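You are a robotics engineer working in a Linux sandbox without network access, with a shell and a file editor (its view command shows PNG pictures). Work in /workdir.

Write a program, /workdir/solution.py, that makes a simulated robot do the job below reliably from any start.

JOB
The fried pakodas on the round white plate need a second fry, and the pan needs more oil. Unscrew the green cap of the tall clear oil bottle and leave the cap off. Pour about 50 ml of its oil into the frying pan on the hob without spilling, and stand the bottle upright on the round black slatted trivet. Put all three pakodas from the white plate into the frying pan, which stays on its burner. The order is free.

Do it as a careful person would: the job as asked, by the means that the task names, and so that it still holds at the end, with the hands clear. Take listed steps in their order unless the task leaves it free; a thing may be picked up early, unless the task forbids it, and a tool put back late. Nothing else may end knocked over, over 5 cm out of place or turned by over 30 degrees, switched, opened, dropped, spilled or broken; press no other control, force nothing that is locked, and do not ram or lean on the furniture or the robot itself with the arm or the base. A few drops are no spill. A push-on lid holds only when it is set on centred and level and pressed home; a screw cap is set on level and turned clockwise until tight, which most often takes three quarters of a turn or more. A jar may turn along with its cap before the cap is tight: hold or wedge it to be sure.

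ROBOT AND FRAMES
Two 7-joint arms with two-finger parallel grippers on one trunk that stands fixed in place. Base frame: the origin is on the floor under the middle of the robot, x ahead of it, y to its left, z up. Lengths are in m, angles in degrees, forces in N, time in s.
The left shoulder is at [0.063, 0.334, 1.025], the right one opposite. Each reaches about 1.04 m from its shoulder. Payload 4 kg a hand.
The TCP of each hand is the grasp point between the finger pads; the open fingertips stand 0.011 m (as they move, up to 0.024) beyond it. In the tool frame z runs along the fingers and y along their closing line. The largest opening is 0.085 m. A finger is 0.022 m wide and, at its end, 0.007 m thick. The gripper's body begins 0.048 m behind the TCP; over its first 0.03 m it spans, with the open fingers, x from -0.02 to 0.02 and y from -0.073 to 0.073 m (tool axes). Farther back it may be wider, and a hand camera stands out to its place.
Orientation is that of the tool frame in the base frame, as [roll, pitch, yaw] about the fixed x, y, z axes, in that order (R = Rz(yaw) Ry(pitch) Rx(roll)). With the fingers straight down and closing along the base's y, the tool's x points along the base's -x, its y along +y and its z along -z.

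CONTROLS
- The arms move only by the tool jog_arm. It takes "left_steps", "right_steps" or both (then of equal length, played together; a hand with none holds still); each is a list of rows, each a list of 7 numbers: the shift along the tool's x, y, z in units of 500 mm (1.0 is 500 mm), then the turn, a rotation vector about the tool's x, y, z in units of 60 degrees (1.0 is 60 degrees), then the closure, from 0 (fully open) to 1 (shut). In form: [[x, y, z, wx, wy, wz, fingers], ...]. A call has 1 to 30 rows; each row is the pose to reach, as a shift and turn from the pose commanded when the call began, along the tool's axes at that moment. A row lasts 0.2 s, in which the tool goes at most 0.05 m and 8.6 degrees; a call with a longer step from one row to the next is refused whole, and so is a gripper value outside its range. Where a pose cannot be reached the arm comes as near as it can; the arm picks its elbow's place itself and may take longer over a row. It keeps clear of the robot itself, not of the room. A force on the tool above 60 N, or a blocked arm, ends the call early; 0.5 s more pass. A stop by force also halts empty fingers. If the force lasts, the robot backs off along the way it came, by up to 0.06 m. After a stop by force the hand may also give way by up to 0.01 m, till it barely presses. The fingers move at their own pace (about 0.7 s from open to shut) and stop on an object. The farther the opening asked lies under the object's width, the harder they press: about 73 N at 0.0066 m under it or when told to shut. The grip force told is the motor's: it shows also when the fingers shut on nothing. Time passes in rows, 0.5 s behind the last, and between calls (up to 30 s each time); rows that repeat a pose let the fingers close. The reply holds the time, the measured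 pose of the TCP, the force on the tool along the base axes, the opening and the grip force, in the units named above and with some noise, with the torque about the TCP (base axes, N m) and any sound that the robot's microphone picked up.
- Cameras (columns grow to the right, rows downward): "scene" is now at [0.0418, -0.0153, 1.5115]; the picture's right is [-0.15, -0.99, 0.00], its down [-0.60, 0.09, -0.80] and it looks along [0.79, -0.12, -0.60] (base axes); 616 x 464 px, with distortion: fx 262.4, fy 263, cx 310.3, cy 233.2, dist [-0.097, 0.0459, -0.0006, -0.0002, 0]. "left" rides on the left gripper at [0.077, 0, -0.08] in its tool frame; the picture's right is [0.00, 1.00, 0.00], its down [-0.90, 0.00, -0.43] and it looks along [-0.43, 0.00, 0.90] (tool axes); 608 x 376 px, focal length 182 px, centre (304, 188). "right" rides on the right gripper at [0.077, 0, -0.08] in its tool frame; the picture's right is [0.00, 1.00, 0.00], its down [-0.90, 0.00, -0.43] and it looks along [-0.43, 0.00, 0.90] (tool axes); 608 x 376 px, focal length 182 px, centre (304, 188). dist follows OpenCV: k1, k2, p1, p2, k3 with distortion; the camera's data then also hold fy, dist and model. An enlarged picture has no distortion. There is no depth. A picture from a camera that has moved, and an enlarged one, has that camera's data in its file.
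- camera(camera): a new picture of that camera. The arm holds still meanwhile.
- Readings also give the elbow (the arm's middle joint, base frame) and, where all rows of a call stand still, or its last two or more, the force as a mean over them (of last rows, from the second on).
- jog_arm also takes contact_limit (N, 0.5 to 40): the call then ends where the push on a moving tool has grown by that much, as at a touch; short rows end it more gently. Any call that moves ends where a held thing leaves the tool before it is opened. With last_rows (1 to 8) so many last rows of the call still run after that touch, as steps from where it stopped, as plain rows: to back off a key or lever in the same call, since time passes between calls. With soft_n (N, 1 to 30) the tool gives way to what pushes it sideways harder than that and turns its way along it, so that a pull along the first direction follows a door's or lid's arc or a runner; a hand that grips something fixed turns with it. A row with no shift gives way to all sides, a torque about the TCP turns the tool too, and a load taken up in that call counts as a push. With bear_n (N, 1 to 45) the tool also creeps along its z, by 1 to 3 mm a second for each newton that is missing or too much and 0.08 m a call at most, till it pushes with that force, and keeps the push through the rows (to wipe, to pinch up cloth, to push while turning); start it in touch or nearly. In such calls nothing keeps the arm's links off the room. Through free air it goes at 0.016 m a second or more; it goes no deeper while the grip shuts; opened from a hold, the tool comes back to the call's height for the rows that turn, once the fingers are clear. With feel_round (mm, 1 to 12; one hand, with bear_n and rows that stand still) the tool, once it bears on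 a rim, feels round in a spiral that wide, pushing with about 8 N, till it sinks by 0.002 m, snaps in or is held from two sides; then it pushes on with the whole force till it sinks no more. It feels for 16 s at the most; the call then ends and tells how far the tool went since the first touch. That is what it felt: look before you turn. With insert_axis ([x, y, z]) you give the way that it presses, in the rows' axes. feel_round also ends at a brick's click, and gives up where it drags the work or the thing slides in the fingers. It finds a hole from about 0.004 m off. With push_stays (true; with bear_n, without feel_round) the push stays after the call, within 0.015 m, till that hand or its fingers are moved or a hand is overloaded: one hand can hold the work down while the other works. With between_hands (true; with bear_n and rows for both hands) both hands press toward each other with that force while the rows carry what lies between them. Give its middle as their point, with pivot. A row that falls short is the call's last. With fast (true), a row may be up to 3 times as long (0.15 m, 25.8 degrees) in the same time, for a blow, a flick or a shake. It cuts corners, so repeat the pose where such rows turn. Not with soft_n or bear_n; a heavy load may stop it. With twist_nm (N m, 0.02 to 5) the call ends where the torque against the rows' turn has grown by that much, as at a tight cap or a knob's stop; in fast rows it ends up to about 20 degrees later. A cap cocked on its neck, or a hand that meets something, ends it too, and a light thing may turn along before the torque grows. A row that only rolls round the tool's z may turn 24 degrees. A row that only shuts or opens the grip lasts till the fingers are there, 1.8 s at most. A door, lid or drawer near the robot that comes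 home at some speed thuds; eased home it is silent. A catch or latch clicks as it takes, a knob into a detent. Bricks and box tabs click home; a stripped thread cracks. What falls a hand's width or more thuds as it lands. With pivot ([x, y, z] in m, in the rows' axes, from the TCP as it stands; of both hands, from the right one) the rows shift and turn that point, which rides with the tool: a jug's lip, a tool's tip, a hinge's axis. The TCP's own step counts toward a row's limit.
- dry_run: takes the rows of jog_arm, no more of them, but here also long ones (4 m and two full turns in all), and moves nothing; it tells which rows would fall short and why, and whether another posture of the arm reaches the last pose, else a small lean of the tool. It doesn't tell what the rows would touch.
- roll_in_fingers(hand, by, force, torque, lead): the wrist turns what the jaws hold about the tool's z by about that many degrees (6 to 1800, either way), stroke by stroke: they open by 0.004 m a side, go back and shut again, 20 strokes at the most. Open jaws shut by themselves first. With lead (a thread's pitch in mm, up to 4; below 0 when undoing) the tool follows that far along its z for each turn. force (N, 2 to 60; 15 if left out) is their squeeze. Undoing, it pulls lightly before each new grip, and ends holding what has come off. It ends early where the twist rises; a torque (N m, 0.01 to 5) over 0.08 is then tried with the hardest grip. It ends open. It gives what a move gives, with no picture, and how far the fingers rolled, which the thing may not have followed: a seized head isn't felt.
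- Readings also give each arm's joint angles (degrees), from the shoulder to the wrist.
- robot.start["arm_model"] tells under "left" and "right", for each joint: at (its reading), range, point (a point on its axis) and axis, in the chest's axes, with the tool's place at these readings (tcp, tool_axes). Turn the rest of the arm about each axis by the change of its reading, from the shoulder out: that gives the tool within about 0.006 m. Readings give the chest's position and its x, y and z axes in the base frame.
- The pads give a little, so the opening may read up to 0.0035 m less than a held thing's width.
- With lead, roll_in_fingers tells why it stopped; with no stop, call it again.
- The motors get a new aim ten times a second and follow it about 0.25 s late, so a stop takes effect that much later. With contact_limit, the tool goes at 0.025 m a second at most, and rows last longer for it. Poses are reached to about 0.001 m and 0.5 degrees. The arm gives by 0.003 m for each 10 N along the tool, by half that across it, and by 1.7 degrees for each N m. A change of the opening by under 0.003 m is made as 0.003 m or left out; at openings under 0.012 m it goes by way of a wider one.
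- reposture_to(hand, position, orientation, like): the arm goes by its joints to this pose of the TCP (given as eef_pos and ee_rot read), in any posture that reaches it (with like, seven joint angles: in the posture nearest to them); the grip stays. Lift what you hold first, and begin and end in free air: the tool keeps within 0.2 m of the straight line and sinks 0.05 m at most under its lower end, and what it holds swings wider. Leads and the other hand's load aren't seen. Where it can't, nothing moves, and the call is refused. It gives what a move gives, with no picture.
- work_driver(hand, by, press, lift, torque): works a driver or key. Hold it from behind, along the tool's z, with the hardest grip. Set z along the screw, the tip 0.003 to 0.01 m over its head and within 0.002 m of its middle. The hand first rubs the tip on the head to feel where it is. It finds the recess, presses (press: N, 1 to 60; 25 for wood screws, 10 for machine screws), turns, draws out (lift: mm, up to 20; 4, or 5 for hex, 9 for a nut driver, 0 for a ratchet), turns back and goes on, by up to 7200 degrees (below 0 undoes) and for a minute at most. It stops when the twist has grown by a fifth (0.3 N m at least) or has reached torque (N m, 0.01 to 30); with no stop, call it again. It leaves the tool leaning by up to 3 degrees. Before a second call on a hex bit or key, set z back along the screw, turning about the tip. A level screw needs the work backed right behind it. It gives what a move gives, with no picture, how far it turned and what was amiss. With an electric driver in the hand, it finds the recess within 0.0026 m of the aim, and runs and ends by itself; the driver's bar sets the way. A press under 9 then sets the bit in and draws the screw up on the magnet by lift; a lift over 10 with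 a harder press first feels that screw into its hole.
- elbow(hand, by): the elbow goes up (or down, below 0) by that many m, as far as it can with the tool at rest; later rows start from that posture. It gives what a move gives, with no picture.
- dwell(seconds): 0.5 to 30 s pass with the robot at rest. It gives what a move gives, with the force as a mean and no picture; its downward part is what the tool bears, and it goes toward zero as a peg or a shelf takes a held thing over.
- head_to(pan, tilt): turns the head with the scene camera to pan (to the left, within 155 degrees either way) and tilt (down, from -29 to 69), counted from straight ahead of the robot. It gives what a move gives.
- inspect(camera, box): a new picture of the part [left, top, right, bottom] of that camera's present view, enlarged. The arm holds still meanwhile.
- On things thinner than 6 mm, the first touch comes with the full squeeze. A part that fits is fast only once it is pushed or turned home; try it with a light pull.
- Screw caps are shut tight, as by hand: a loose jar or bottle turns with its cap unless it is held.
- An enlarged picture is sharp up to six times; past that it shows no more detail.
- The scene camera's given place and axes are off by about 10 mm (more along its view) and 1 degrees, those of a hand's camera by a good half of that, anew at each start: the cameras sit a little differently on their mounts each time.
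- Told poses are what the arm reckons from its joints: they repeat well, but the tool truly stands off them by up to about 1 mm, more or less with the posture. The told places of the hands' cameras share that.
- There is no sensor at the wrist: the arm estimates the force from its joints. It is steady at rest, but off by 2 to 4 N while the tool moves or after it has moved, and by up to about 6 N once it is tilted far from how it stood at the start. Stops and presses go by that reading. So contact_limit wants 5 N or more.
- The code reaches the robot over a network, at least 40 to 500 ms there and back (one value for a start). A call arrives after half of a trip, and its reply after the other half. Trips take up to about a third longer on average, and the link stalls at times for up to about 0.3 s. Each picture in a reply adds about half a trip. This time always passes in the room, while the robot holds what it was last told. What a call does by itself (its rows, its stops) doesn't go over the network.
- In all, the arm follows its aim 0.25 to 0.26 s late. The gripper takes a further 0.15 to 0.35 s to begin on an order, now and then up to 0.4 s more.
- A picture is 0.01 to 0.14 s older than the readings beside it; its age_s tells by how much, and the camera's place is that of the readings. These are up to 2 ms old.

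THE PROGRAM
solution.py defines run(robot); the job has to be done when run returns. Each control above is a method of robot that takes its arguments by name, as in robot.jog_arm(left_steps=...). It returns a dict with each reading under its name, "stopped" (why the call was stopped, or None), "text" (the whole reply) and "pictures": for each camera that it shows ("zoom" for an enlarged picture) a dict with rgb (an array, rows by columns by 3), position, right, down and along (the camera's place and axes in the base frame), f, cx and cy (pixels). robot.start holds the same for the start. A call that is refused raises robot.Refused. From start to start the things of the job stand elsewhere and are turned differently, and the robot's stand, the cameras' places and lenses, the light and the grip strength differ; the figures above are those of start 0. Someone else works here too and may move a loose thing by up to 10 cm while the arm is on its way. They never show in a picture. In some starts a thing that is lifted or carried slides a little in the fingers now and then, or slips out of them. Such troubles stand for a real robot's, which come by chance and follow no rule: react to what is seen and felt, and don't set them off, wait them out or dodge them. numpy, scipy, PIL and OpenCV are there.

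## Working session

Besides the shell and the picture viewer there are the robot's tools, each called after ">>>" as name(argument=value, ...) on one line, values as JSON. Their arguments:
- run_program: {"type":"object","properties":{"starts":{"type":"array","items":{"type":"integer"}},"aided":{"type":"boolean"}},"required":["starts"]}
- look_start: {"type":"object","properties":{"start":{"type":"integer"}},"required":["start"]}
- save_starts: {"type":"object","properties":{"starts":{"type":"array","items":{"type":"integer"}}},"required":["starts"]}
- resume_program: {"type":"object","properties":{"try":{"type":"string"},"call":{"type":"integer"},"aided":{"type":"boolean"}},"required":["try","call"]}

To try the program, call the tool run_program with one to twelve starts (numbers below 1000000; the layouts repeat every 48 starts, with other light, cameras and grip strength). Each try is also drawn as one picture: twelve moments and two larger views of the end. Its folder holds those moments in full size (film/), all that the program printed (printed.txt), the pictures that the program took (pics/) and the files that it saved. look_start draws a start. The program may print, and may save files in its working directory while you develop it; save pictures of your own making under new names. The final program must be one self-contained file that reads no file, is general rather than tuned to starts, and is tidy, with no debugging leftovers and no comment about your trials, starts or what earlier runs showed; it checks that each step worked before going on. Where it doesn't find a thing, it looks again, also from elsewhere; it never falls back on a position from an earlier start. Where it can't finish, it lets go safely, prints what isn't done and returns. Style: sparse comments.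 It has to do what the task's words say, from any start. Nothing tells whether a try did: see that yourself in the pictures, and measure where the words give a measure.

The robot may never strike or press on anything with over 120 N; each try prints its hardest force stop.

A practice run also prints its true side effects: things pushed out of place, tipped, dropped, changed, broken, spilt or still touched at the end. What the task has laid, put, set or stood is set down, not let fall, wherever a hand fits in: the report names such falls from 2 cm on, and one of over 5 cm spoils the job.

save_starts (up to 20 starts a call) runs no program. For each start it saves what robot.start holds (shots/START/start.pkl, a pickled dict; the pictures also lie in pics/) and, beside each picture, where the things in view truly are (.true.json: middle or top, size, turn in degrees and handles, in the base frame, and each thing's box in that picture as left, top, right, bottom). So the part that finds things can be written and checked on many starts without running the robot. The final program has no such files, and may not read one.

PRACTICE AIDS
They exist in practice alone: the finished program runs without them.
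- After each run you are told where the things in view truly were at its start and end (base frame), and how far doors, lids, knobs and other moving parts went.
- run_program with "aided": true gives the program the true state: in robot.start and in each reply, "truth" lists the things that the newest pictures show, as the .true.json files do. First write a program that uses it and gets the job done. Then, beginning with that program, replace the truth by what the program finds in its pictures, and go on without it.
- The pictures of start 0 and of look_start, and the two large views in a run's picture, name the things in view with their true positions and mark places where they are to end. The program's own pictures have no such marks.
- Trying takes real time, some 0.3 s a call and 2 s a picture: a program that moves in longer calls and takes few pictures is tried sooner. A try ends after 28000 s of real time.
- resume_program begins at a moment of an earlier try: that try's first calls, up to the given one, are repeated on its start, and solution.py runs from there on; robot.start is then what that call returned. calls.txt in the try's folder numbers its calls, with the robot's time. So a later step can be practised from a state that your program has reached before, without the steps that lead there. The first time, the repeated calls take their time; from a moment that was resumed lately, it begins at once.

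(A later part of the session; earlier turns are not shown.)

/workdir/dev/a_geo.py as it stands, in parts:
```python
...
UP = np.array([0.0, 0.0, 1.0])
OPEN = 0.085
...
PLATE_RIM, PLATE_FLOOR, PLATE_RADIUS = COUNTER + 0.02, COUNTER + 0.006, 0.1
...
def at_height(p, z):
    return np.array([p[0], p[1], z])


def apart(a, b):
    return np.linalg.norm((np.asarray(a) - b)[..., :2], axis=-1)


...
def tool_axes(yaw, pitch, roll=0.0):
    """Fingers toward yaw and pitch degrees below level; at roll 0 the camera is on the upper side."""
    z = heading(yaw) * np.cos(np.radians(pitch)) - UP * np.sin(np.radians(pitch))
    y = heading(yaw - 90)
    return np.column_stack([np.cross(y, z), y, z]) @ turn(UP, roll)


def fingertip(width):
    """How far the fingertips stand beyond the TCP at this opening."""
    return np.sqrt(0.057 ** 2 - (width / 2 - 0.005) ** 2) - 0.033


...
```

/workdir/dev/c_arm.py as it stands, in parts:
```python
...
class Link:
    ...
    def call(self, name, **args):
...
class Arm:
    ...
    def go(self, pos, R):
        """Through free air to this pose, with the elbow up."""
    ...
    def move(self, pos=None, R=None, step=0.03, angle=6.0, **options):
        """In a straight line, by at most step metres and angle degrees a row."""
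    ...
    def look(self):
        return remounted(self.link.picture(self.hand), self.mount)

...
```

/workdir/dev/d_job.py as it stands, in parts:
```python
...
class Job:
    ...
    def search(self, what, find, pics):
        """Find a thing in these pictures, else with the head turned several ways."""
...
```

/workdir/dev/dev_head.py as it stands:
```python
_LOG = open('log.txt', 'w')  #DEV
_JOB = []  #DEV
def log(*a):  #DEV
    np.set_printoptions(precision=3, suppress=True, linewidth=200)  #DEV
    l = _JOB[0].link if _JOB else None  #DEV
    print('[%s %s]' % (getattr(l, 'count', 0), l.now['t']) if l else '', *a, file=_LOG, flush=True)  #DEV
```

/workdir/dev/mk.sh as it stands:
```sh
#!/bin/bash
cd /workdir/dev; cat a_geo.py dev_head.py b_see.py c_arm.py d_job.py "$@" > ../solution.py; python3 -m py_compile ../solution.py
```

```bash
cd /workdir/runs; grep CYC 022_start43/log.txt | awk '{print $4,$5,$7,$8,$9,$10,$11}' | tr -d '[],' | awk '{printf "%s%s t%s %s/%s>%s/%s | ", $1,$2,$3,$4,$5,$6,$7; if (NR%6==0) print ""}' | head -16; echo; grep -l CYC 022*/log.txt | while read f; do echo $f $(grep -c CYC $f) $(grep CYC $f | head -1 | cut -c1-120); done; cat ../dev/e13.py | head -60
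```

```text
A32.7 t1.3 36.0/17.7>36.0/17.4 | B34.9 t1.7 36.0/3.0>36.0/2.7 | A33.6 t1.1 36.0/10.1>36.0/10.2 | B34.0 t2.4 36.0/12.2>36.0/12.7 | A32.9 t1.2 36.0/18.1>36.0/17.5 | B32.9 t2.0 36.0/17.4>36.0/17.3 | 
A32.8 t1.2 36.0/17.8>36.0/17.5 | A34.5 t1.2 36.0/8.1>36.0/8.0 | B33.4 t1.8 36.0/11.4>36.0/11.2 | B34.8 t1.9 36.0/7.0>36.0/7.0 | B33.1 t1.7 36.0/17.0>36.0/18.1 | A34.5 t1.3 36.0/7.6>36.0/7.8 | 
A34.7 t1.3 36.0/6.6>36.0/6.6 | A35.2 t1.3 36.0/1.5>36.0/1.9 | B34.8 t1.9 36.0/4.9>36.0/5.3 | A33.5 t1.5 36.0/10.7>36.0/11.2 | A34.9 t1.0 36.0/2.6>36.0/2.0 | B33.4 t1.9 36.0/9.8>36.0/9.9 | 
B33.5 t1.9 36.0/12.3>36.0/11.9 | A32.8 t1.3 36.0/17.4>36.0/17.7 | A33.9 t1.1 36.0/7.7>36.0/7.7 | A33.6 t1.3 36.0/11.7>36.0/12.0 | B35.1 t1.9 36.0/2.5>36.0/1.9 | B33.4 t1.9 36.0/10.4>36.0/10.4 | 
A32.6 t1.2 36.0/17.6>36.0/17.0 | B33.6 t1.8 36.0/13.0>36.0/13.0 | B34.7 t1.8 36.0/7.2>36.0/6.7 | A32.6 t1.3 36.0/16.6>36.0/16.7 | B34.7 t1.9 36.0/7.5>36.0/7.3 | A33.3 t1.1 36.0/12.0>36.0/11.8 | 
B34.6 t1.9 36.0/7.3>36.0/6.7 | B33.6 t2.3 36.0/11.3>36.0/11.7 | B33.0 t1.9 36.0/17.3>36.0/17.5 | B34.7 t1.7 36.0/7.3>36.0/7.7 | A33.1 t1.3 36.0/17.8>36.0/18.0 | A33.5 t1.2 36.0/12.8>36.0/12.7 | 
B34.2 t1.8 36.0/6.5>36.0/7.1 | B33.1 t1.8 36.0/11.8>36.0/11.9 | B32.8 t1.9 36.0/17.4>36.0/17.6 | A33.9 t1.3 36.0/7.8>36.0/7.4 | B32.6 t1.9 36.0/16.9>36.0/17.0 | B35.1 t1.9 36.0/2.6>36.0/2.5 | 
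B33.0 t1.9 36.0/15.8>36.0/15.8 | A32.7 t1.3 36.0/18.6>36.0/18.0 | A33.7 t1.2 36.0/13.2>36.0/12.2 | A33.9 t2.3 36.0/12.4>36.0/12.7 | B35.1 t1.7 36.0/2.2>36.0/2.3 | B34.3 t2.6 36.0/7.6>36.0/7.2 | 
A32.9 t1.3 36.0/17.2>36.0/17.3 | B33.7 t1.9 36.0/12.6>36.0/12.4 | B34.9 t1.7 36.0/2.7>36.0/2.1 | B34.3 t2.1 36.0/6.9>36.0/7.3 | B32.8 t1.8 36.0/16.9>36.0/16.7 | A35.1 t1.2 36.0/2.7>36.0/2.4 | 
B33.9 t1.8 36.0/10.4>36.0/10.7 | B33.1 t1.8 36.0/12.0>36.0/12.4 | A35.1 t1.3 36.0/2.2>36.0/2.3 | A35.2 t1.3 36.0/1.1>36.0/1.4 | A33.6 t1.1 36.0/9.4>36.0/9.5 | B32.9 t1.9 36.0/17.5>36.0/17.2 | 
A35.2 t1.3 36.0/3.0>36.0/2.2 | B33.3 t1.9 36.0/10.5>36.0/9.8 | B34.0 t2.1 36.0/12.2>36.0/13.0 | B33.4 t1.8 36.0/12.1>36.0/12.1 | B32.8 t2.0 36.0/17.5>36.0/17.7 | A32.9 t1.4 36.0/17.2>36.0/17.8 | 
A34.4 t1.3 36.0/7.5>36.0/7.7 | A33.3 t1.1 36.0/11.8>36.0/11.5 | B34.7 t2.1 36.0/6.6>36.0/7.0 | A33.4 t1.1 36.0/11.8>36.0/11.5 | B32.7 t1.9 36.0/17.9>36.0/17.9 | A34.4 t1.3 36.0/7.3>36.0/7.3 | 
A35.1 t1.2 36.0/2.5>36.0/1.6 | A34.7 t1.2 36.0/5.3>36.0/4.8 | B33.4 t1.8 36.0/11.0>36.0/11.5 | B32.9 t1.8 36.0/17.6>36.0/18.1 | A35.0 t1.2 36.0/2.6>36.0/3.3 | B33.8 t1.9 36.0/10.0>36.0/10.0 | 
B33.4 t1.7 36.0/12.2>36.0/12.3 | A33.0 t1.1 36.0/17.7>36.0/17.6 | B34.0 t1.7 36.0/7.7>36.0/7.7 | B35.1 t1.9 36.0/1.8>36.0/2.5 | A33.8 t1.3 36.0/10.0>36.0/9.8 | A34.5 t1.3 36.0/6.0>36.0/7.4 | 
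B32.8 t1.9 36.0/17.1>36.0/17.3 | A34.3 t1.2 36.0/7.3>36.0/7.0 | B32.5 t1.8 36.0/18.3>36.0/17.9 | A34.7 t2.2 36.0/58.5>36.0/58.6 | B32.7 t1.7 36.0/17.9>36.0/18.1 | A34.4 t1.3 36.0/7.1>36.0/7.7 | 
A33.6 t1.1 36.0/11.8>36.0/11.2 | B35.2 t1.9 36.0/2.2>36.0/2.0 | 
022_start1/log.txt 32 [35 47.4] CYC T 25.7 38.5 [1.6, 28.1, 8.3] [28.1, 8.7] 36 [1.6, 35.9, 0.0] [1.6, 35.9, 0.0] dz 1.2
022_start10/log.txt 45 [23 52.6] CYC B 26.0 37.4 [2.0, 28.1, 9.2] [28.1, 9.8] 36 [1.6, 35.5, 0.0] [1.6, 35.5, 0.0] dz 0.9
022_start15/log.txt 42 [23 55.6] CYC B 25.7 38.4 [2.1, 28.0, 9.6] [28.0, 9.5] 36 [1.4, 36.0, 0.0] [1.4, 36.0, 0.0] dz -0.1
022_start21/log.txt 52 [26 63.5] CYC B 25.6 38.4 [1.8, 27.5, 11.8] [27.5, 11.9] 36 [1.6, 35.7, 0.2] [1.6, 35.7, 0.2] dz 1.1
022_start3/log.txt 53 [23 50.9] CYC lim 25.9 38.4 [1.9, 28.1, 6.7] [28.1, 7.1] 36 [1.4, 35.2, 0.0] [1.4, 35.2, 0.0] dz -0.1
022_start43/log.txt 92 [4 17.4] CYC A 32.7 43 [1.3, 36.0, 17.7] [36.0, 17.4] 43 [2.2, 43.2, 0.1] [2.2, 43.2, 0.1] dz 0
022_start5/log.txt 60 [23 47.2] CYC soft 26.2 38.4 [2.4, 26.8, 0.1, 'stopped in row 4 (left hand): the held thing left the tool; '] [26.8, 0.1
022_start6/log.txt 31 [23 55.7] CYC lim 26.1 38.5 [2.1, 28.3, 6.6] [28.3, 6.5] 36 [1.5, 35.1, 0.1] [1.5, 35.1, 0.1] dz -0.2


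def order(arm, w, kind):
    c = lambda w: float(1 - w / OPEN)
    w0 = arm.width
    arm.asked = w
    t = arm.link.now['t']
    opt = {}
    wig = lambda n: [(-0.6 if i % 2 == 0 else 0.0) / 500 for i in range(n)]
    steps = [[0.0] * 6 + [c(w)]] * 4
    if kind == 'A': steps = steps[:1]
    if kind == 'soft': opt = dict(soft_n=30)
    if kind == 'lim': opt = dict(contact_limit=30)
    if kind == 'bear': opt = dict(bear_n=2)
    if kind == 'back1': steps = [[0, 0, z, 0, 0, 0, c(w - 0.0033 * (i < 1))] for i, z in enumerate(wig(10))]
    if kind == 'back2': steps = [[0, 0, z, 0, 0, 0, c(w - 0.0033 * (i < 2))] for i, z in enumerate(wig(10))]
    if kind == 'ramp': steps = [[0, 0, z, 0, 0, 0, c(w0 + (w - w0) * min(1, (i + 1) / 12))] for i, z in enumerate(wig(18))]
    if kind == 'T': steps = [[0, 0, -0.6 / 500, 0, 0, 0, c(w)]]
    r = arm.link.robot.jog_arm(**{arm.hand + '_steps': steps}, **opt)
    arm.link.now = r
    return [round(r['t'] - t, 1), round(arm.width * 1000, 1), arm.squeeze] + ([r['stopped'][:60]] if r['stopped'] else [])

def rest(arm):
    r = arm.link.call('dwell', seconds=0.5)
    return [round(arm.width * 1000, 1), arm.squeeze]

def run(robot):
    job = Job(robot); _JOB.append(job)
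    rng = np.random.default_rng(list(__import__('os').urandom(4)))
    b = job.link.truth['sunflower oil bottle'][0]['centre']
    near = lambda L: any(apart(b, p + (0,)) < 0.004 for p in L)
    role = 'mix'
    if near([(0.507, -0.346)]): role = 'cap'
    if near([(0.449, -0.299)]): role = 'trace'
    if near([(0.346, -0.367)]): role = 'right'
    if near([(0.525, -0.524), (0.456, -0.384), (0.355, -0.407)]): role = 'roll'
    log('ROLE', role)
    END = 380
    if role == 'cap':
        arm = job.right
        arm.go(RIGHT_POST, tool_axes(arm.yaw_to(RIGHT_POST), 90))
        R = tool_axes(arm.yaw_to(np.array(b)), 90)
        arm.move(at_height(b, CAP_GRIP + 0.04), R); arm.settle(at_height(b, CAP_GRIP + 0.04), R)
        arm.feel_to(at_height(b, CAP_GRIP), R); arm.settle(at_height(b, CAP_GRIP), R)
        log('NEW', 36)
        while job.link.now['t'] < END:
            c = order(arm, 0.043, 'A')
            w = round(float(rng.uniform(0.0325, 0.0352)), 4)
            kind = str(rng.choice(['A', 'B']))
            log('CYC', kind, round(w * 1000, 1), 43, order(arm, w, kind), rest(arm), 43, c, c, 'dz 0')
        return
    if role == 'right':
        job.left.go(np.array([0.3, 0.6, 1.2]), tool_axes(45, 90))
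        job.right.calibrate(RIGHT_POST, 25)
        job.left = job.right
        job.right.move(np.array([0.45, 0.1, 1.15]), tool_axes(job.right.yaw_to(np.array([0.45, 0.1, 1.15])), 90))
        job.plate = job.search('plate', find_plate, [job.right.look()])
    else:
        job.plate = job.search('plate', find_plate, job.left.calibrate(LEFT_POST, -35))
    arm = job.left
```

```bash
cd /workdir/dev; cat > e17.py <<'EOF'


def run(robot):
    import traceback
    job = Job(robot); _JOB.append(job)
    rng = np.random.default_rng(list(__import__('os').urandom(4)))
    arm = job.left
    floor = PLATE_FLOOR
    b = job.link.truth['sunflower oil bottle'][0]['centre']
    spots = [(0.449, -0.299), (0.415, -0.327), (0.549, -0.44), (0.647, -0.511), (0.416, -0.265), (0.435, -0.448), (0.525, -0.524), (0.346, -0.367), (0.456, -0.384), (0.355, -0.407), (0.564, -0.453), (0.507, -0.346)]
    n = int(np.argmin([apart(b, p + (0,)) for p in spots]))
    def near(lump):
        return min(job.link.truth['pakoda'], key=lambda t: apart(t['centre'], lump))
    def row(w):
        arm.asked = w
        t = job.link.now['t']
        job.link.call('jog_arm', left_steps=[[0.0] * 6 + [float(1 - w / OPEN)]])
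        return [round(job.link.now['t'] - t, 1), round(arm.width * 1000, 1), arm.squeeze]
    lumps = [np.array(t['centre']) for t in job.link.truth['pakoda']]
    lumps.sort(key=lambda p: p[1])
    try:
        for k, (lump, until) in enumerate(zip(lumps, (105, 200, 295))):
            R = tool_axes(-90, 90)
            if k == 0:
                arm.go(lump + 0.1 * UP, R)
            arm.asked = 0.04
            arm.move(at_height(arm.pos, lump[2] + 0.05))
            arm.move(lump + 0.05 * UP, R)
            gap = (0.0222, 0.0234)[(n + k) % 2] + (0.001 if k == 1 else 0)
            tip = fingertip(gap)
            log('NEW', k, gap)
            ref = None; i = 0
            while job.link.now['t'] < until:
                if i % 4 == 0:
                    arm.look(); t = near(lump); lump = np.array(t['centre']); yaw = t['yaw']
                i += 1
                R = tool_axes(yaw + rng.uniform(-7, 7), 90)
                arm.asked = 0.038
                arm.move(at_height(lump, floor + 0.003 + tip) + rng.uniform(-0.001, 0.001) * R[:, 1], R, step=0.01, angle=8)
                wide = arm.width
                a = row(gap)
                job.link.call('dwell', seconds=0.5)
                log('CYC A', gap * 1000, round(wide * 1000, 1), a, [round(arm.width * 1000, 1), arm.squeeze], 38, [0], [0], 'dz 0')
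                est = arm.width * 1000 + arm.squeeze / 5
                row(0.038)
                if ref is not None and est < ref - 2.5: break
                ref = est if ref is None else 0.7 * ref + 0.3 * est
    except Exception:
        log(traceback.format_exc())
EOF
./mk.sh e17.py
```

```text
(no output)
```

>>> run_program(starts=[15,21,18,36,33,24,6,5], aided=true)

```text
start 15: the program ran to its end; ended at 127 s after 84 calls; force stops 0; side effects: pakoda broken; pakoda broken; pakoda broken; picture: runs/026_start15/film.png
truly, at the start (base frame, m): sunflower oil bottle middle [0.435, -0.448, 1.006], turned -157.0 degrees; frying pan middle [0.754, -0.126, 0.948], turned -114.0 degrees; trivet top [0.438, -0.259, 0.888], turned -110.0 degrees; pakoda middle [0.435, 0.27, 0.889], turned -90.0 degrees; pakoda middle [0.435, 0.19, 0.888], turned -90.0 degrees; pakoda middle [0.5, 0.23, 0.889], turned -90.0 degrees; lid middle [0.435, -0.448, 1.137], turned -156.0 degrees; trivet middle [0.438, -0.259, 0.879], turned -110.0 degrees; side plate middle [0.46, 0.23, 0.88], turned -90.0 degrees
truly, at the end (base frame, m): sunflower oil bottle middle [0.435, -0.448, 1.006], turned -157.0 degrees; frying pan middle [0.754, -0.126, 0.948], turned -114.0 degrees; trivet top [0.438, -0.259, 0.888], turned -110.0 degrees; pakoda middle [0.439, 0.27, 0.888], turned -98.0 degrees; pakoda middle [0.446, 0.194, 0.888], turned -94.0 degrees; pakoda middle [0.5, 0.229, 0.889], turned -104.0 degrees; side plate middle [0.46, 0.23, 0.88], turned -90.0 degrees; lid middle [0.435, -0.448, 1.137], turned -156.0 degrees; batter bowl middle [0.73, 0.405, 0.911], turned -90.0 degrees; trivet middle [0.438, -0.259, 0.879], turned -110.0 degrees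; top drawer middle [0.552, 0.63, 0.752], slid to 0.0 (shut 0.0, open 0.475); tablespoon middle [0.71, 0.55, 0.88], turned -8.0 degrees; left hob cupboard door middle [0.354, 0.104, 0.495], turned to 0.0 degrees (shut 0.0, open 108.0)
truly, parts that move: left hob cupboard door turns from 0 (shut) to 108 (open) degrees: 0 at the start, 0 to 0 on the way, 0 at the end; top drawer slides from 0 (shut) to 475 (open) mm: 0 at the start, 0 to 0 on the way, 0 at the end

start 21: the program ran to its end; ended at 299 s after 263 calls; force stops 0; side effects: pakoda broken; pakoda broken; pakoda broken; pakoda is still touched; picture: runs/026_start21/film.png
truly, at the start (base frame, m): sunflower oil bottle middle [0.346, -0.367, 1.006], turned 167.0 degrees; frying pan middle [0.754, -0.176, 0.948], turned -114.0 degrees; trivet top [0.452, -0.158, 0.888], turned -174.0 degrees; pakoda middle [0.435, 0.22, 0.889], turned -90.0 degrees; pakoda middle [0.435, 0.14, 0.888], turned -90.0 degrees; pakoda middle [0.5, 0.18, 0.889], turned -90.0 degrees; lid middle [0.346, -0.367, 1.137], turned 167.0 degrees; trivet middle [0.452, -0.158, 0.879], turned -174.0 degrees; side plate middle [0.46, 0.18, 0.88], turned -90.0 degrees
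truly, at the end (base frame, m): sunflower oil bottle middle [0.346, -0.367, 1.006], turned 167.0 degrees; frying pan middle [0.754, -0.176, 0.948], turned -114.0 degrees; trivet top [0.452, -0.158, 0.888], turned -174.0 degrees; pakoda middle [0.433, 0.235, 0.886], turned -101.0 degrees; pakoda middle [0.434, 0.141, 0.887], turned -93.0 degrees; pakoda middle [0.491, 0.182, 0.889], turned -170.0 degrees; side plate middle [0.454, 0.183, 0.88], turned -89.0 degrees; lid middle [0.346, -0.367, 1.137], turned 167.0 degrees; batter bowl middle [0.73, 0.355, 0.911], turned -90.0 degrees; trivet middle [0.452, -0.158, 0.879], turned -174.0 degrees; top drawer middle [0.552, 0.58, 0.752], slid to 0.0 (shut 0.0, open 0.475); tablespoon middle [0.71, 0.5, 0.88], turned -8.0 degrees
truly, parts that move: left hob cupboard door turns from 0 (shut) to 108 (open) degrees: 0 at the start, 0 to 0 on the way, 0 at the end; top drawer slides from 0 (shut) to 475 (open) mm: 0 at the start, 0 to 0 on the way, 0 at the end

start 18: the program ran to its end; ended at 299 s after 268 calls; force stops 0; side effects: pakoda is still touched; picture: runs/026_start18/film.png
truly, at the start (base frame, m): sunflower oil bottle middle [0.525, -0.524, 1.006], turned 152.0 degrees; frying pan middle [0.804, -0.176, 0.948], turned -114.0 degrees; trivet top [0.511, -0.071, 0.888], turned 34.0 degrees; pakoda middle [0.485, 0.22, 0.889], turned -90.0 degrees; pakoda middle [0.485, 0.14, 0.888], turned -90.0 degrees; pakoda middle [0.55, 0.18, 0.889], turned -90.0 degrees; lid middle [0.525, -0.524, 1.137], turned 152.0 degrees; side plate middle [0.51, 0.18, 0.88], turned -90.0 degrees; trivet middle [0.511, -0.071, 0.879], turned 34.0 degrees
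truly, at the end (base frame, m): sunflower oil bottle middle [0.525, -0.524, 1.006], turned 152.0 degrees; frying pan middle [0.804, -0.176, 0.948], turned -114.0 degrees; trivet top [0.511, -0.071, 0.888], turned 34.0 degrees; pakoda middle [0.504, 0.233, 0.889], turned -96.0 degrees; pakoda middle [0.495, 0.162, 0.888], turned -84.0 degrees; pakoda middle [0.518, 0.201, 0.889], turned -151.0 degrees; side plate middle [0.505, 0.183, 0.88], turned -85.0 degrees; batter bowl middle [0.78, 0.355, 0.911], turned -90.0 degrees; trivet middle [0.511, -0.071, 0.879], turned 34.0 degrees; top drawer middle [0.602, 0.58, 0.752], slid to 0.0 (shut 0.0, open 0.475); tablespoon middle [0.76, 0.5, 0.88], turned -8.0 degrees; lid middle [0.525, -0.524, 1.137], turned 152.0 degrees
truly, parts that move: left hob cupboard door turns from 0 (shut) to 108 (open) degrees: 0 at the start, 0 to 0 on the way, 0 at the end; top drawer slides from 0 (shut) to 475 (open) mm: 0 at the start, 0 to 0 on the way, 0 at the end

start 36: the program ran to its end; ended at 300 s after 216 calls; force stops 0; side effects: none; picture: runs/026_start36/film.png
truly, at the start (base frame, m): sunflower oil bottle middle [0.564, -0.453, 1.006], turned -72.0 degrees; frying pan middle [0.854, -0.176, 0.948], turned -114.0 degrees; trivet top [0.581, -0.123, 0.888], turned -113.0 degrees; pakoda middle [0.535, 0.22, 0.889], turned -90.0 degrees; pakoda middle [0.535, 0.14, 0.888], turned -90.0 degrees; pakoda middle [0.6, 0.18, 0.889], turned -90.0 degrees; lid middle [0.564, -0.453, 1.137], turned -72.0 degrees; side plate middle [0.56, 0.18, 0.88], turned -90.0 degrees
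truly, at the end (base frame, m): sunflower oil bottle middle [0.564, -0.453, 1.006], turned -72.0 degrees; frying pan middle [0.854, -0.176, 0.948], turned -114.0 degrees; trivet top [0.581, -0.123, 0.888], turned -113.0 degrees; pakoda middle [0.551, 0.223, 0.889], turned -102.0 degrees; pakoda middle [0.551, 0.157, 0.888], turned -91.0 degrees; pakoda middle [0.6, 0.177, 0.889], turned -134.0 degrees; side plate middle [0.56, 0.18, 0.88], turned -90.0 degrees; batter bowl middle [0.83, 0.355, 0.911], turned -90.0 degrees; trivet middle [0.581, -0.123, 0.879], turned -113.0 degrees; lid middle [0.564, -0.453, 1.137], turned -72.0 degrees; top drawer middle [0.652, 0.58, 0.752], slid to 0.0 (shut 0.0, open 0.475); tablespoon middle [0.81, 0.5, 0.88], turned -8.0 degrees
truly, parts that move: left hob cupboard door turns from 0 (shut) to 108 (open) degrees: 0 at the start, 0 to 0 on the way, 0 at the end; top drawer slides from 0 (shut) to 475 (open) mm: 0 at the start, 0 to 0 on the way, 0 at the end

start 33: the program ran to its end; ended at 298 s after 251 calls; force stops 0; side effects: pakoda is still touched; picture: runs/026_start33/film.png
truly, at the start (base frame, m): sunflower oil bottle middle [0.355, -0.407, 1.006], turned 57.0 degrees; frying pan middle [0.754, -0.076, 0.948], turned -114.0 degrees; trivet top [0.476, -0.221, 0.888], turned 21.0 degrees; pakoda middle [0.435, 0.32, 0.889], turned -90.0 degrees; pakoda middle [0.435, 0.24, 0.888], turned -90.0 degrees; pakoda middle [0.5, 0.28, 0.889], turned -90.0 degrees; lid middle [0.355, -0.407, 1.137], turned 57.0 degrees; trivet middle [0.476, -0.221, 0.879], turned 21.0 degrees; side plate middle [0.46, 0.28, 0.88], turned -90.0 degrees
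truly, at the end (base frame, m): sunflower oil bottle middle [0.355, -0.407, 1.006], turned 57.0 degrees; frying pan middle [0.754, -0.076, 0.948], turned -114.0 degrees; trivet top [0.476, -0.221, 0.888], turned 21.0 degrees; pakoda middle [0.453, 0.316, 0.889], turned -119.0 degrees; pakoda middle [0.451, 0.242, 0.888], turned -98.0 degrees; pakoda middle [0.499, 0.292, 0.889], turned -124.0 degrees; side plate middle [0.46, 0.28, 0.88], turned -90.0 degrees; lid middle [0.355, -0.407, 1.137], turned 57.0 degrees; batter bowl middle [0.73, 0.455, 0.911], turned -90.0 degrees; trivet middle [0.476, -0.221, 0.879], turned 21.0 degrees; top drawer middle [0.552, 0.68, 0.752], slid to 0.0 (shut 0.0, open 0.475); tablespoon middle [0.71, 0.6, 0.88], turned -8.0 degrees; large burner crown middle [0.776, 0.013, 0.895], turned -90.0 degrees; left hob cupboard door middle [0.354, 0.154, 0.495], turned to 0.0 degrees (shut 0.0, open 108.0)
truly, parts that move: left hob cupboard door turns from 0 (shut) to 108 (open) degrees: 0 at the start, 0 to 0 on the way, 0 at the end; top drawer slides from 0 (shut) to 475 (open) mm: 0 at the start, 0 to 0 on the way, 0 at the end

start 24: the program ran to its end; ended at 299 s after 258 calls; force stops 0; side effects: pakoda is still touched; picture: runs/026_start24/film.png
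truly, at the start (base frame, m): sunflower oil bottle middle [0.456, -0.384, 1.006], turned 51.0 degrees; frying pan middle [0.854, -0.126, 0.948], turned -114.0 degrees; trivet top [0.6, -0.029, 0.888], turned 37.0 degrees; pakoda middle [0.535, 0.27, 0.889], turned -90.0 degrees; pakoda middle [0.535, 0.19, 0.888], turned -90.0 degrees; pakoda middle [0.6, 0.23, 0.889], turned -90.0 degrees; lid middle [0.456, -0.384, 1.137], turned 51.0 degrees; side plate middle [0.56, 0.23, 0.88], turned -90.0 degrees
truly, at the end (base frame, m): sunflower oil bottle middle [0.456, -0.384, 1.006], turned 51.0 degrees; frying pan middle [0.854, -0.126, 0.948], turned -114.0 degrees; trivet top [0.6, -0.029, 0.888], turned 37.0 degrees; pakoda middle [0.555, 0.271, 0.889], turned -115.0 degrees; pakoda middle [0.552, 0.206, 0.888], turned -86.0 degrees; pakoda middle [0.6, 0.23, 0.889], turned -136.0 degrees; side plate middle [0.56, 0.23, 0.88], turned -90.0 degrees; lid middle [0.456, -0.384, 1.137], turned 51.0 degrees; batter bowl middle [0.83, 0.405, 0.911], turned -90.0 degrees; trivet middle [0.6, -0.029, 0.879], turned 37.0 degrees; top drawer middle [0.652, 0.63, 0.752], slid to 0.0 (shut 0.0, open 0.475); tablespoon middle [0.81, 0.55, 0.88], turned -8.0 degrees; large burner crown middle [0.876, -0.037, 0.895], turned -90.0 degrees
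truly, parts that move: left hob cupboard door turns from 0 (shut) to 108 (open) degrees: 0 at the start, 0 to 0 on the way, 0 at the end; top drawer slides from 0 (shut) to 475 (open) mm: 0 at the start, 0 to 0 on the way, 0 at the end

start 6: the program ran to its end; ended at 299 s after 216 calls; force stops 0; side effects: pakoda is still touched; picture: runs/026_start6/film.png
truly, at the start (base frame, m): sunflower oil bottle middle [0.647, -0.511, 1.006], turned -68.0 degrees; frying pan middle [0.854, -0.176, 0.948], turned -114.0 degrees; trivet top [0.595, -0.267, 0.888], turned -177.0 degrees; pakoda middle [0.535, 0.22, 0.889], turned -90.0 degrees; pakoda middle [0.535, 0.14, 0.888], turned -90.0 degrees; pakoda middle [0.6, 0.18, 0.889], turned -90.0 degrees; lid middle [0.647, -0.511, 1.137], turned -68.0 degrees; side plate middle [0.56, 0.18, 0.88], turned -90.0 degrees
truly, at the end (base frame, m): sunflower oil bottle middle [0.647, -0.511, 1.006], turned -68.0 degrees; frying pan middle [0.854, -0.176, 0.948], turned -114.0 degrees; trivet top [0.595, -0.267, 0.888], turned -177.0 degrees; pakoda middle [0.546, 0.228, 0.889], turned -81.0 degrees; pakoda middle [0.545, 0.156, 0.888], turned -86.0 degrees; pakoda middle [0.599, 0.182, 0.889], turned -116.0 degrees; side plate middle [0.56, 0.18, 0.88], turned -90.0 degrees; batter bowl middle [0.83, 0.355, 0.911], turned -90.0 degrees; top drawer middle [0.652, 0.58, 0.752], slid to 0.0 (shut 0.0, open 0.475); tablespoon middle [0.81, 0.5, 0.88], turned -8.0 degrees; lid middle [0.647, -0.511, 1.137], turned -68.0 degrees
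truly, parts that move: left hob cupboard door turns from 0 (shut) to 108 (open) degrees: 0 at the start, 0 to 0 on the way, 0 at the end; top drawer slides from 0 (shut) to 475 (open) mm: 0 at the start, 0 to 0 on the way, 0 at the end

start 5: the program ran to its end; ended at 299 s after 267 calls; force stops 0; side effects: none; picture: runs/026_start5/film.png
truly, at the start (base frame, m): sunflower oil bottle middle [0.549, -0.44, 1.006], turned 31.0 degrees; frying pan middle [0.804, -0.176, 0.948], turned -114.0 degrees; trivet top [0.514, -0.198, 0.888], turned 71.0 degrees; pakoda middle [0.485, 0.22, 0.889], turned -90.0 degrees; pakoda middle [0.485, 0.14, 0.888], turned -90.0 degrees; pakoda middle [0.55, 0.18, 0.889], turned -90.0 degrees; lid middle [0.549, -0.44, 1.137], turned 31.0 degrees; side plate middle [0.51, 0.18, 0.88], turned -90.0 degrees
truly, at the end (base frame, m): sunflower oil bottle middle [0.549, -0.44, 1.006], turned 31.0 degrees; frying pan middle [0.804, -0.176, 0.948], turned -114.0 degrees; trivet top [0.514, -0.198, 0.888], turned 71.0 degrees; pakoda middle [0.504, 0.231, 0.889], turned -100.0 degrees; pakoda middle [0.506, 0.15, 0.888], turned -104.0 degrees; pakoda middle [0.55, 0.18, 0.889], turned -146.0 degrees; side plate middle [0.51, 0.18, 0.88], turned -90.0 degrees; batter bowl middle [0.78, 0.355, 0.911], turned -90.0 degrees; lid middle [0.549, -0.44, 1.137], turned 31.0 degrees; top drawer middle [0.602, 0.58, 0.752], slid to 0.0 (shut 0.0, open 0.475); tablespoon middle [0.76, 0.5, 0.88], turned -8.0 degrees; trivet middle [0.514, -0.198, 0.879], turned 71.0 degrees
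truly, parts that move: left hob cupboard door turns from 0 (shut) to 108 (open) degrees: 0 at the start, 0 to 0 on the way, 0 at the end; top drawer slides from 0 (shut) to 475 (open) mm: 0 at the start, 0 to 0 on the way, 0 at the end
```

```bash
cd /workdir/runs; python3 - <<'EOF'
import re
for s in (15,21,18,36,33,24,6,5):
    line=''
    for l in open(f'026_start{s}/log.txt'):
        if 'NEW' in l:
            if line: print(line)
            line=f'{s} '+l.split('] ')[1].strip()[4:12]+':'
        m=re.search(r'CYC (\w+) (\S+) (\S+) (\[.*?\]) (\[.*?\])',l)
        if m:
            a,b=eval(m[4]),eval(m[5])
            line+=f' {b[0]}/{b[1]:.0f}'+(f'<{a}>' if abs(a[2]-b[1])>3 or abs(a[1]-b[0])>0.9 else '')
        if 'Trace' in l: print(l)
    print(line)
EOF
```

```text
15 0 0.0234: 26.0/13 25.6/16 25.6/14 25.6/17 25.6/14 25.6/16 24.8/11<[2.7, 26.0, 10.0]> 24.8/10 24.8/8 24.8/8 23.6/1<[1.7, 22.0, 48.7]>
15 1 0.0232: 26.0/16 25.6/17<[2.3, 26.0, 11.0]> 24.4/4
15 2 0.0234: 26.0/14 26.0/15 25.2/9<[1.4, 25.6, 20.5]> 24.0/0<[1.6, 22.8, 49.8]>
21 0 0.0234: 25.8/17 23.1/48<[1.2, 25.2, 28.9]> 23.1/0
21 1 0.0232: 23.1/0<[1.4, 22.1, 56.9]> 23.1/0 23.1/0 23.1/0 23.1/0 23.1/0 23.1/0 23.1/0 23.1/0 23.1/0 23.5/0 23.1/0 23.5/0 23.5/0 23.1/0 23.5/0 23.5/0 23.5/0 23.5/0 23.5/0 23.5/0 23.5/0 23.5/0 23.5/0 23.5/0 23.5/0 23.5/0 23.5/0 23.5/0 23.5/0 23.5/0 23.5/0 23.5/0 23.5/0 23.5/0 23.5/0 23.5/0 23.5/0
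21 2 0.0234: 23.5/1 23.5/0 23.5/0 23.5/0 23.5/0 23.5/0 22.1/0 23.5/0 23.5/0 23.5/0 23.5/0 23.5/0 23.5/0 23.5/0 23.5/0 23.5/0 24.1/0 24.5/0<[1.3, 22.4, 5.4]> 23.5/0
18 0 0.0222: 26.0/19 26.0/19 26.0/18 25.6/18 26.0/19 25.6/19 25.6/18 25.6/18 25.6/19 25.6/18 25.6/19 25.6/19 25.6/19 26.0/18 25.6/18 25.6/19 25.6/18 26.0/18 25.6/19 26.0/19 25.6/18
18 1 0.0244: 27.9/13 27.6/12 27.6/13 27.6/13 27.6/15 27.6/14 27.6/13 27.6/14 27.9/14 27.9/13 27.6/13 27.6/14 27.6/14 27.6/14 27.6/14 27.9/13 27.9/13 27.9/13 27.9/13 27.9/13 27.6/14
18 2 0.0222: 26.0/18 25.6/18 26.0/19 25.6/19 26.0/18 25.6/19 25.6/19 25.6/19 25.6/18 25.6/18 25.6/19 25.6/18 25.6/19 25.6/18 25.6/19 25.6/19 25.6/19 25.6/18 25.6/18
36 0 0.0222: 25.6/20 25.6/20 25.3/17 25.3/17 25.3/17 25.3/17 25.3/18 25.3/17 25.3/17 25.3/17 25.3/17 25.3/17 25.3/17 25.3/17 25.3/17 25.3/17 25.3/17
36 1 0.0244: 27.6/18 27.6/18 27.6/17 27.6/17 27.6/17 27.6/13 27.6/16 27.6/12 27.6/12 27.6/17 27.6/17 27.6/17 27.6/13 27.6/17 27.6/18 27.6/17
36 2 0.0222: 25.3/19 25.6/15 25.6/17 25.3/14 25.6/17 25.6/14 25.3/13 25.3/17 25.3/14 25.3/17 25.3/14 25.3/13 25.3/16 25.3/13 25.3/13 25.3/12
33 0 0.0234: 25.9/17 25.9/15 25.9/15 25.9/15 25.9/14 25.9/16 25.9/15 25.9/17 25.9/11 25.9/14 25.7/16 25.9/12 25.9/13 25.9/16 25.9/11 25.9/14 25.7/16 25.9/11 25.9/13 25.9/15 25.7/16
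33 1 0.0232: 26.5/22 26.7/18 26.7/16 26.7/21 26.7/17 26.7/16 26.7/15 26.7/15 26.7/20 26.7/16 26.7/16 26.7/21 26.7/17 26.7/21 26.7/17 26.7/15 26.7/16
33 2 0.0234: 26.5/14 26.5/15 26.7/15 26.5/15 26.5/15 26.5/15 26.5/16 26.5/15 26.5/15 26.5/15 26.5/15 26.5/15 26.7/16 26.5/15 26.5/15 26.5/14 26.5/16 26.5/15 26.5/15
24 0 0.0222: 25.9/19 25.5/18 25.5/18 25.5/19 25.5/18 25.5/18 25.5/19 25.5/19 25.5/18 25.5/19 25.5/18 25.5/19 25.5/18 25.5/18 25.5/19 25.5/18 25.5/19 25.5/18 25.5/18 25.5/18
24 1 0.0244: 27.6/14 27.6/14 27.6/12 27.6/14 27.6/14 27.6/12 27.6/15 27.6/14 27.6/14 27.6/14 27.6/12 27.6/13 27.6/14 27.6/14 27.6/14 27.6/12 27.6/13 27.6/15 27.6/13 27.6/14
24 2 0.0222: 26.2/18 25.5/18 25.9/18 25.5/18 25.9/18 25.9/18 25.9/18 25.9/18 25.9/19 25.5/19 25.9/18 25.5/19 25.9/19 25.9/19 25.9/18 25.5/19 25.9/18 25.5/18 25.9/19
6 0 0.0234: 26.8/15 26.8/13 26.8/13 26.8/12 26.8/13 26.8/13 26.8/12 26.8/13 26.8/12 26.8/13 26.8/12 26.8/13 26.8/12 26.8/13 26.8/12 26.8/12 26.8/13 26.8/13
6 1 0.0232: 27.6/18 27.3/17 27.3/18 27.3/18 27.3/18 27.3/17 26.8/13 26.8/18 26.8/18 26.8/14 26.8/16 26.8/15 26.8/18 26.8/18 26.8/18
6 2 0.0234: 26.8/11 26.8/12 26.5/13 26.8/13 26.8/13 26.5/12 26.5/12 26.8/12 26.5/12 26.5/12 26.5/12 26.5/13 26.8/13 26.5/13 26.8/13 26.8/12
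5 0 0.0222: 25.6/21 25.6/23 25.6/24 25.6/24 25.6/24 25.6/24 25.6/23 25.6/23 25.6/23 25.6/23 25.6/23 25.6/24 25.6/23 25.6/24 25.6/24 25.6/23 25.6/23 25.6/23 25.6/23 25.6/24
5 1 0.0244: 27.1/17 27.6/15 27.6/13 27.6/12 27.1/12 27.1/14 27.6/14 27.6/13 27.6/13 27.6/13 27.1/17 27.6/14 27.6/13 27.1/12 27.6/14 27.1/13 27.1/14 27.6/13 27.6/14 27.6/13 27.1/11 27.1/13
5 2 0.0222: 25.6/22 26.0/18 25.6/21 25.6/18 25.6/18 25.6/18 25.6/18 25.6/18 25.6/19 25.6/18 25.6/18 25.6/22 25.6/18 25.2/17 25.6/18 25.6/18 25.6/18 25.6/18 25.6/18
```

```bash
cd /workdir/runs; for s in 1 3 5 6 10 15 18 21 24 33 36 43; do echo "$s: $(grep 'cap grip' 018_start$s/log.txt | head -1 | awk '{print $5,$6}') | body $(grep 'body' 018_start$s/log.txt | awk '{printf "%s:%s/%s ", $4,$5,$6}') | trip $(awk '$4=="camera"{d=$2-p; s+=d; n++} {p=$2} END{printf "%.2f", s/n}' 018_start$s/calls.txt)"; done; for s in 15 21 33; do echo == $s; grep CYC 026_start$s/log.txt | head -24 | awk '{printf "%s|%s%s%s ", $6,$7,$8,$9}'; echo; done
```

```text
1: 0.0364 60.0 | body 0.076:0.078/8.6 0.075:0.0775/12.0 0.074:0.0772/15.4 0.073:0.0767/20.4  | trip 0.05
3: 0.0364 81.9 | body 0.076:0.0775/10.4 0.075:0.0772/14.6 0.074:0.0768/20.2 0.073:0.0765/24.1  | trip 0.22
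5: 0.0364 63.6 | body 0.076:0.078/9.6 0.075:0.0772/16.7 0.074:0.0768/19.8 0.073:0.076/28.8  | trip 0.05
6: 0.0359 62.0 | body 0.076:0.078/9.1 0.075:0.0775/12.6 0.074:0.0772/16.1 0.073:0.0767/21.9  | trip 0.41
10: 0.0359 71.7 | body 0.076:0.0777/10.6 0.075:0.0773/13.4 0.074:0.077/21.0 0.073:0.0762/26.5  | trip 0.26
15: 0.0364 63.2 | body 0.076:0.0852/0.1 0.075:0.0772/16.7 0.074:0.0768/22.4 0.073:0.076/30.4  | trip 0.37
18: 0.0359 67.5 | body 0.076:0.0781/11.1 0.075:0.0775/13.5 0.074:0.0768/19.7 0.073:0.0768/24.5  | trip 0.07
21: 0.0364 82.1 | body 0.076:0.0775/10.4 0.075:0.0768/18.6 0.074:0.0765/27.3 0.073:0.0762/28.8  | trip 0.16
24: 0.0364 67.8 | body 0.076:0.0777/10.5 0.075:0.0777/13.2 0.074:0.0766/19.3 0.073:0.0763/24.6  | trip 0.09
33: 0.0365 77.0 | body 0.076:0.0775/9.7 0.075:0.0772/13.4 0.074:0.0767/18.4 0.073:0.0759/27.1  | trip 0.21
36: 0.0365 61.2 | body 0.076:0.0781/9.1 0.075:0.0771/16.8 0.074:0.0771/18.5 0.073:0.0764/27.5  | trip 0.31
43: 0.036 59.8 | body 0.076:0.0777/9.8 0.075:0.0777/12.6 0.074:0.0771/17.2 0.073:0.0768/23.0  | trip 0.17
== 15
37.2|[2.2,26.0,13.9] 37.6|[1.6,25.6,16.4] 38.4|[2.3,25.6,14.6] 37.6|[1.6,25.6,16.7] 38.4|[2.4,25.6,13.1] 38.4|[1.6,25.6,16.3] 38.4|[2.7,26.0,10.0] 38.0|[1.7,24.8,10.1] 38.0|[1.4,24.8,7.6] 38.0|[1.4,24.8,6.9] 38.4|[1.7,22.0,48.7] 37.6|[2.4,26.0,15.2] 38.4|[2.3,26.0,11.0] 38.4|[2.7,24.4,4.3] 37.6|[2.2,26.0,14.3] 38.0|[2.1,26.0,15.4] 37.6|[1.4,25.6,20.5] 38.4|[1.6,22.8,49.8] 
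== 21
37.7|[1.9,25.8,17.4] 37.7|[1.2,25.2,28.9] 38.4|[1.4,23.1,0.1] 38.4|[1.4,22.1,56.9] 38.4|[1.3,23.1,0.2] 38.4|[1.3,23.1,0.1] 38.4|[1.4,23.1,0.1] 38.4|[1.2,23.1,0.1] 38.4|[1.2,23.1,0.0] 38.4|[1.3,23.5,0.1] 38.4|[1.3,23.1,0.0] 38.4|[1.2,23.5,0.2] 38.4|[1.2,23.1,0.1] 38.4|[1.1,23.5,0.6] 38.4|[1.3,23.1,0.0] 38.4|[1.3,23.1,0.1] 38.4|[1.5,23.1,0.0] 38.4|[1.3,23.5,0.0] 38.4|[1.2,23.1,0.1] 38.4|[1.3,23.5,0.0] 38.4|[1.2,23.1,0.1] 38.4|[1.4,23.1,0.0] 38.4|[1.3,23.1,0.1] 38.4|[1.2,23.5,0.1] 
== 33
40.0|[1.3,25.9,16.2] 38.1|[1.3,25.9,15.6] 38.1|[1.5,25.9,15.1] 38.1|[1.3,25.9,15.2] 38.1|[1.5,25.9,14.4] 38.1|[1.3,25.9,15.4] 38.1|[1.3,25.9,14.6] 38.1|[1.3,25.9,17.2] 37.5|[1.3,25.9,11.1] 38.1|[1.3,25.9,13.9] 38.1|[1.3,25.7,16.4] 37.5|[1.5,25.9,11.1] 38.1|[1.3,25.9,12.7] 38.1|[1.5,25.9,16.0] 37.5|[1.3,25.9,10.9] 38.1|[1.3,25.9,13.7] 38.1|[1.3,25.7,16.1] 37.5|[1.3,25.9,10.7] 38.1|[1.5,25.9,13.3] 38.1|[1.3,25.9,15.5] 37.5|[1.5,25.7,16.2] 37.5|[2.0,26.5,21.6] 38.1|[1.5,26.7,17.1] 38.3|[1.3,26.7,16.3] 
```

```bash
cd /workdir/dev; sed -i 's/gap = (0.0222, 0.0234)\[(n + k) % 2\] + (0.001 if k == 1 else 0)/gap = (0.0222, 0.0226, 0.0226)[k]/; s/(105, 200, 295)/(85, 160, 235)/; s/rng.uniform(-7, 7)/rng.uniform(-11, 11)/; s/if i % 4 == 0:/if i % 2 == 0:/' e17.py; sed -i 's/^    except Exception:/        arm.move(arm.pos + 0.05 * UP)\n    except Exception:/' e17.py; ./mk.sh e17.py; cat > cyc2.py <<'EOF'
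import re,sys,glob
for f in sorted(glob.glob(f'/workdir/runs/{sys.argv[1]}_start*/log.txt')):
    s=f.split('start')[1].split('/')[0]
    line=''
    for l in open(f):
        if 'NEW' in l:
            if line: print(line)
            line=f'{s} '+l.split('] ')[1].strip()[4:12]+':'
        m=re.search(r'CYC (\w+) (\S+) (\S+) (\[.*?\]) (\[.*?\])',l)
        if m:
            a,b=eval(m[4]),eval(m[5])
            line+=f' {b[0]-float(m[2]):.1f}/{b[1]:.0f}'+(f'<{a}>' if abs(a[2]-b[1])>3 or abs(a[1]-b[0])>0.9 else '')
        if 'Trace' in l: print(l)
    print(line)
EOF
```

```text
(no output)
```

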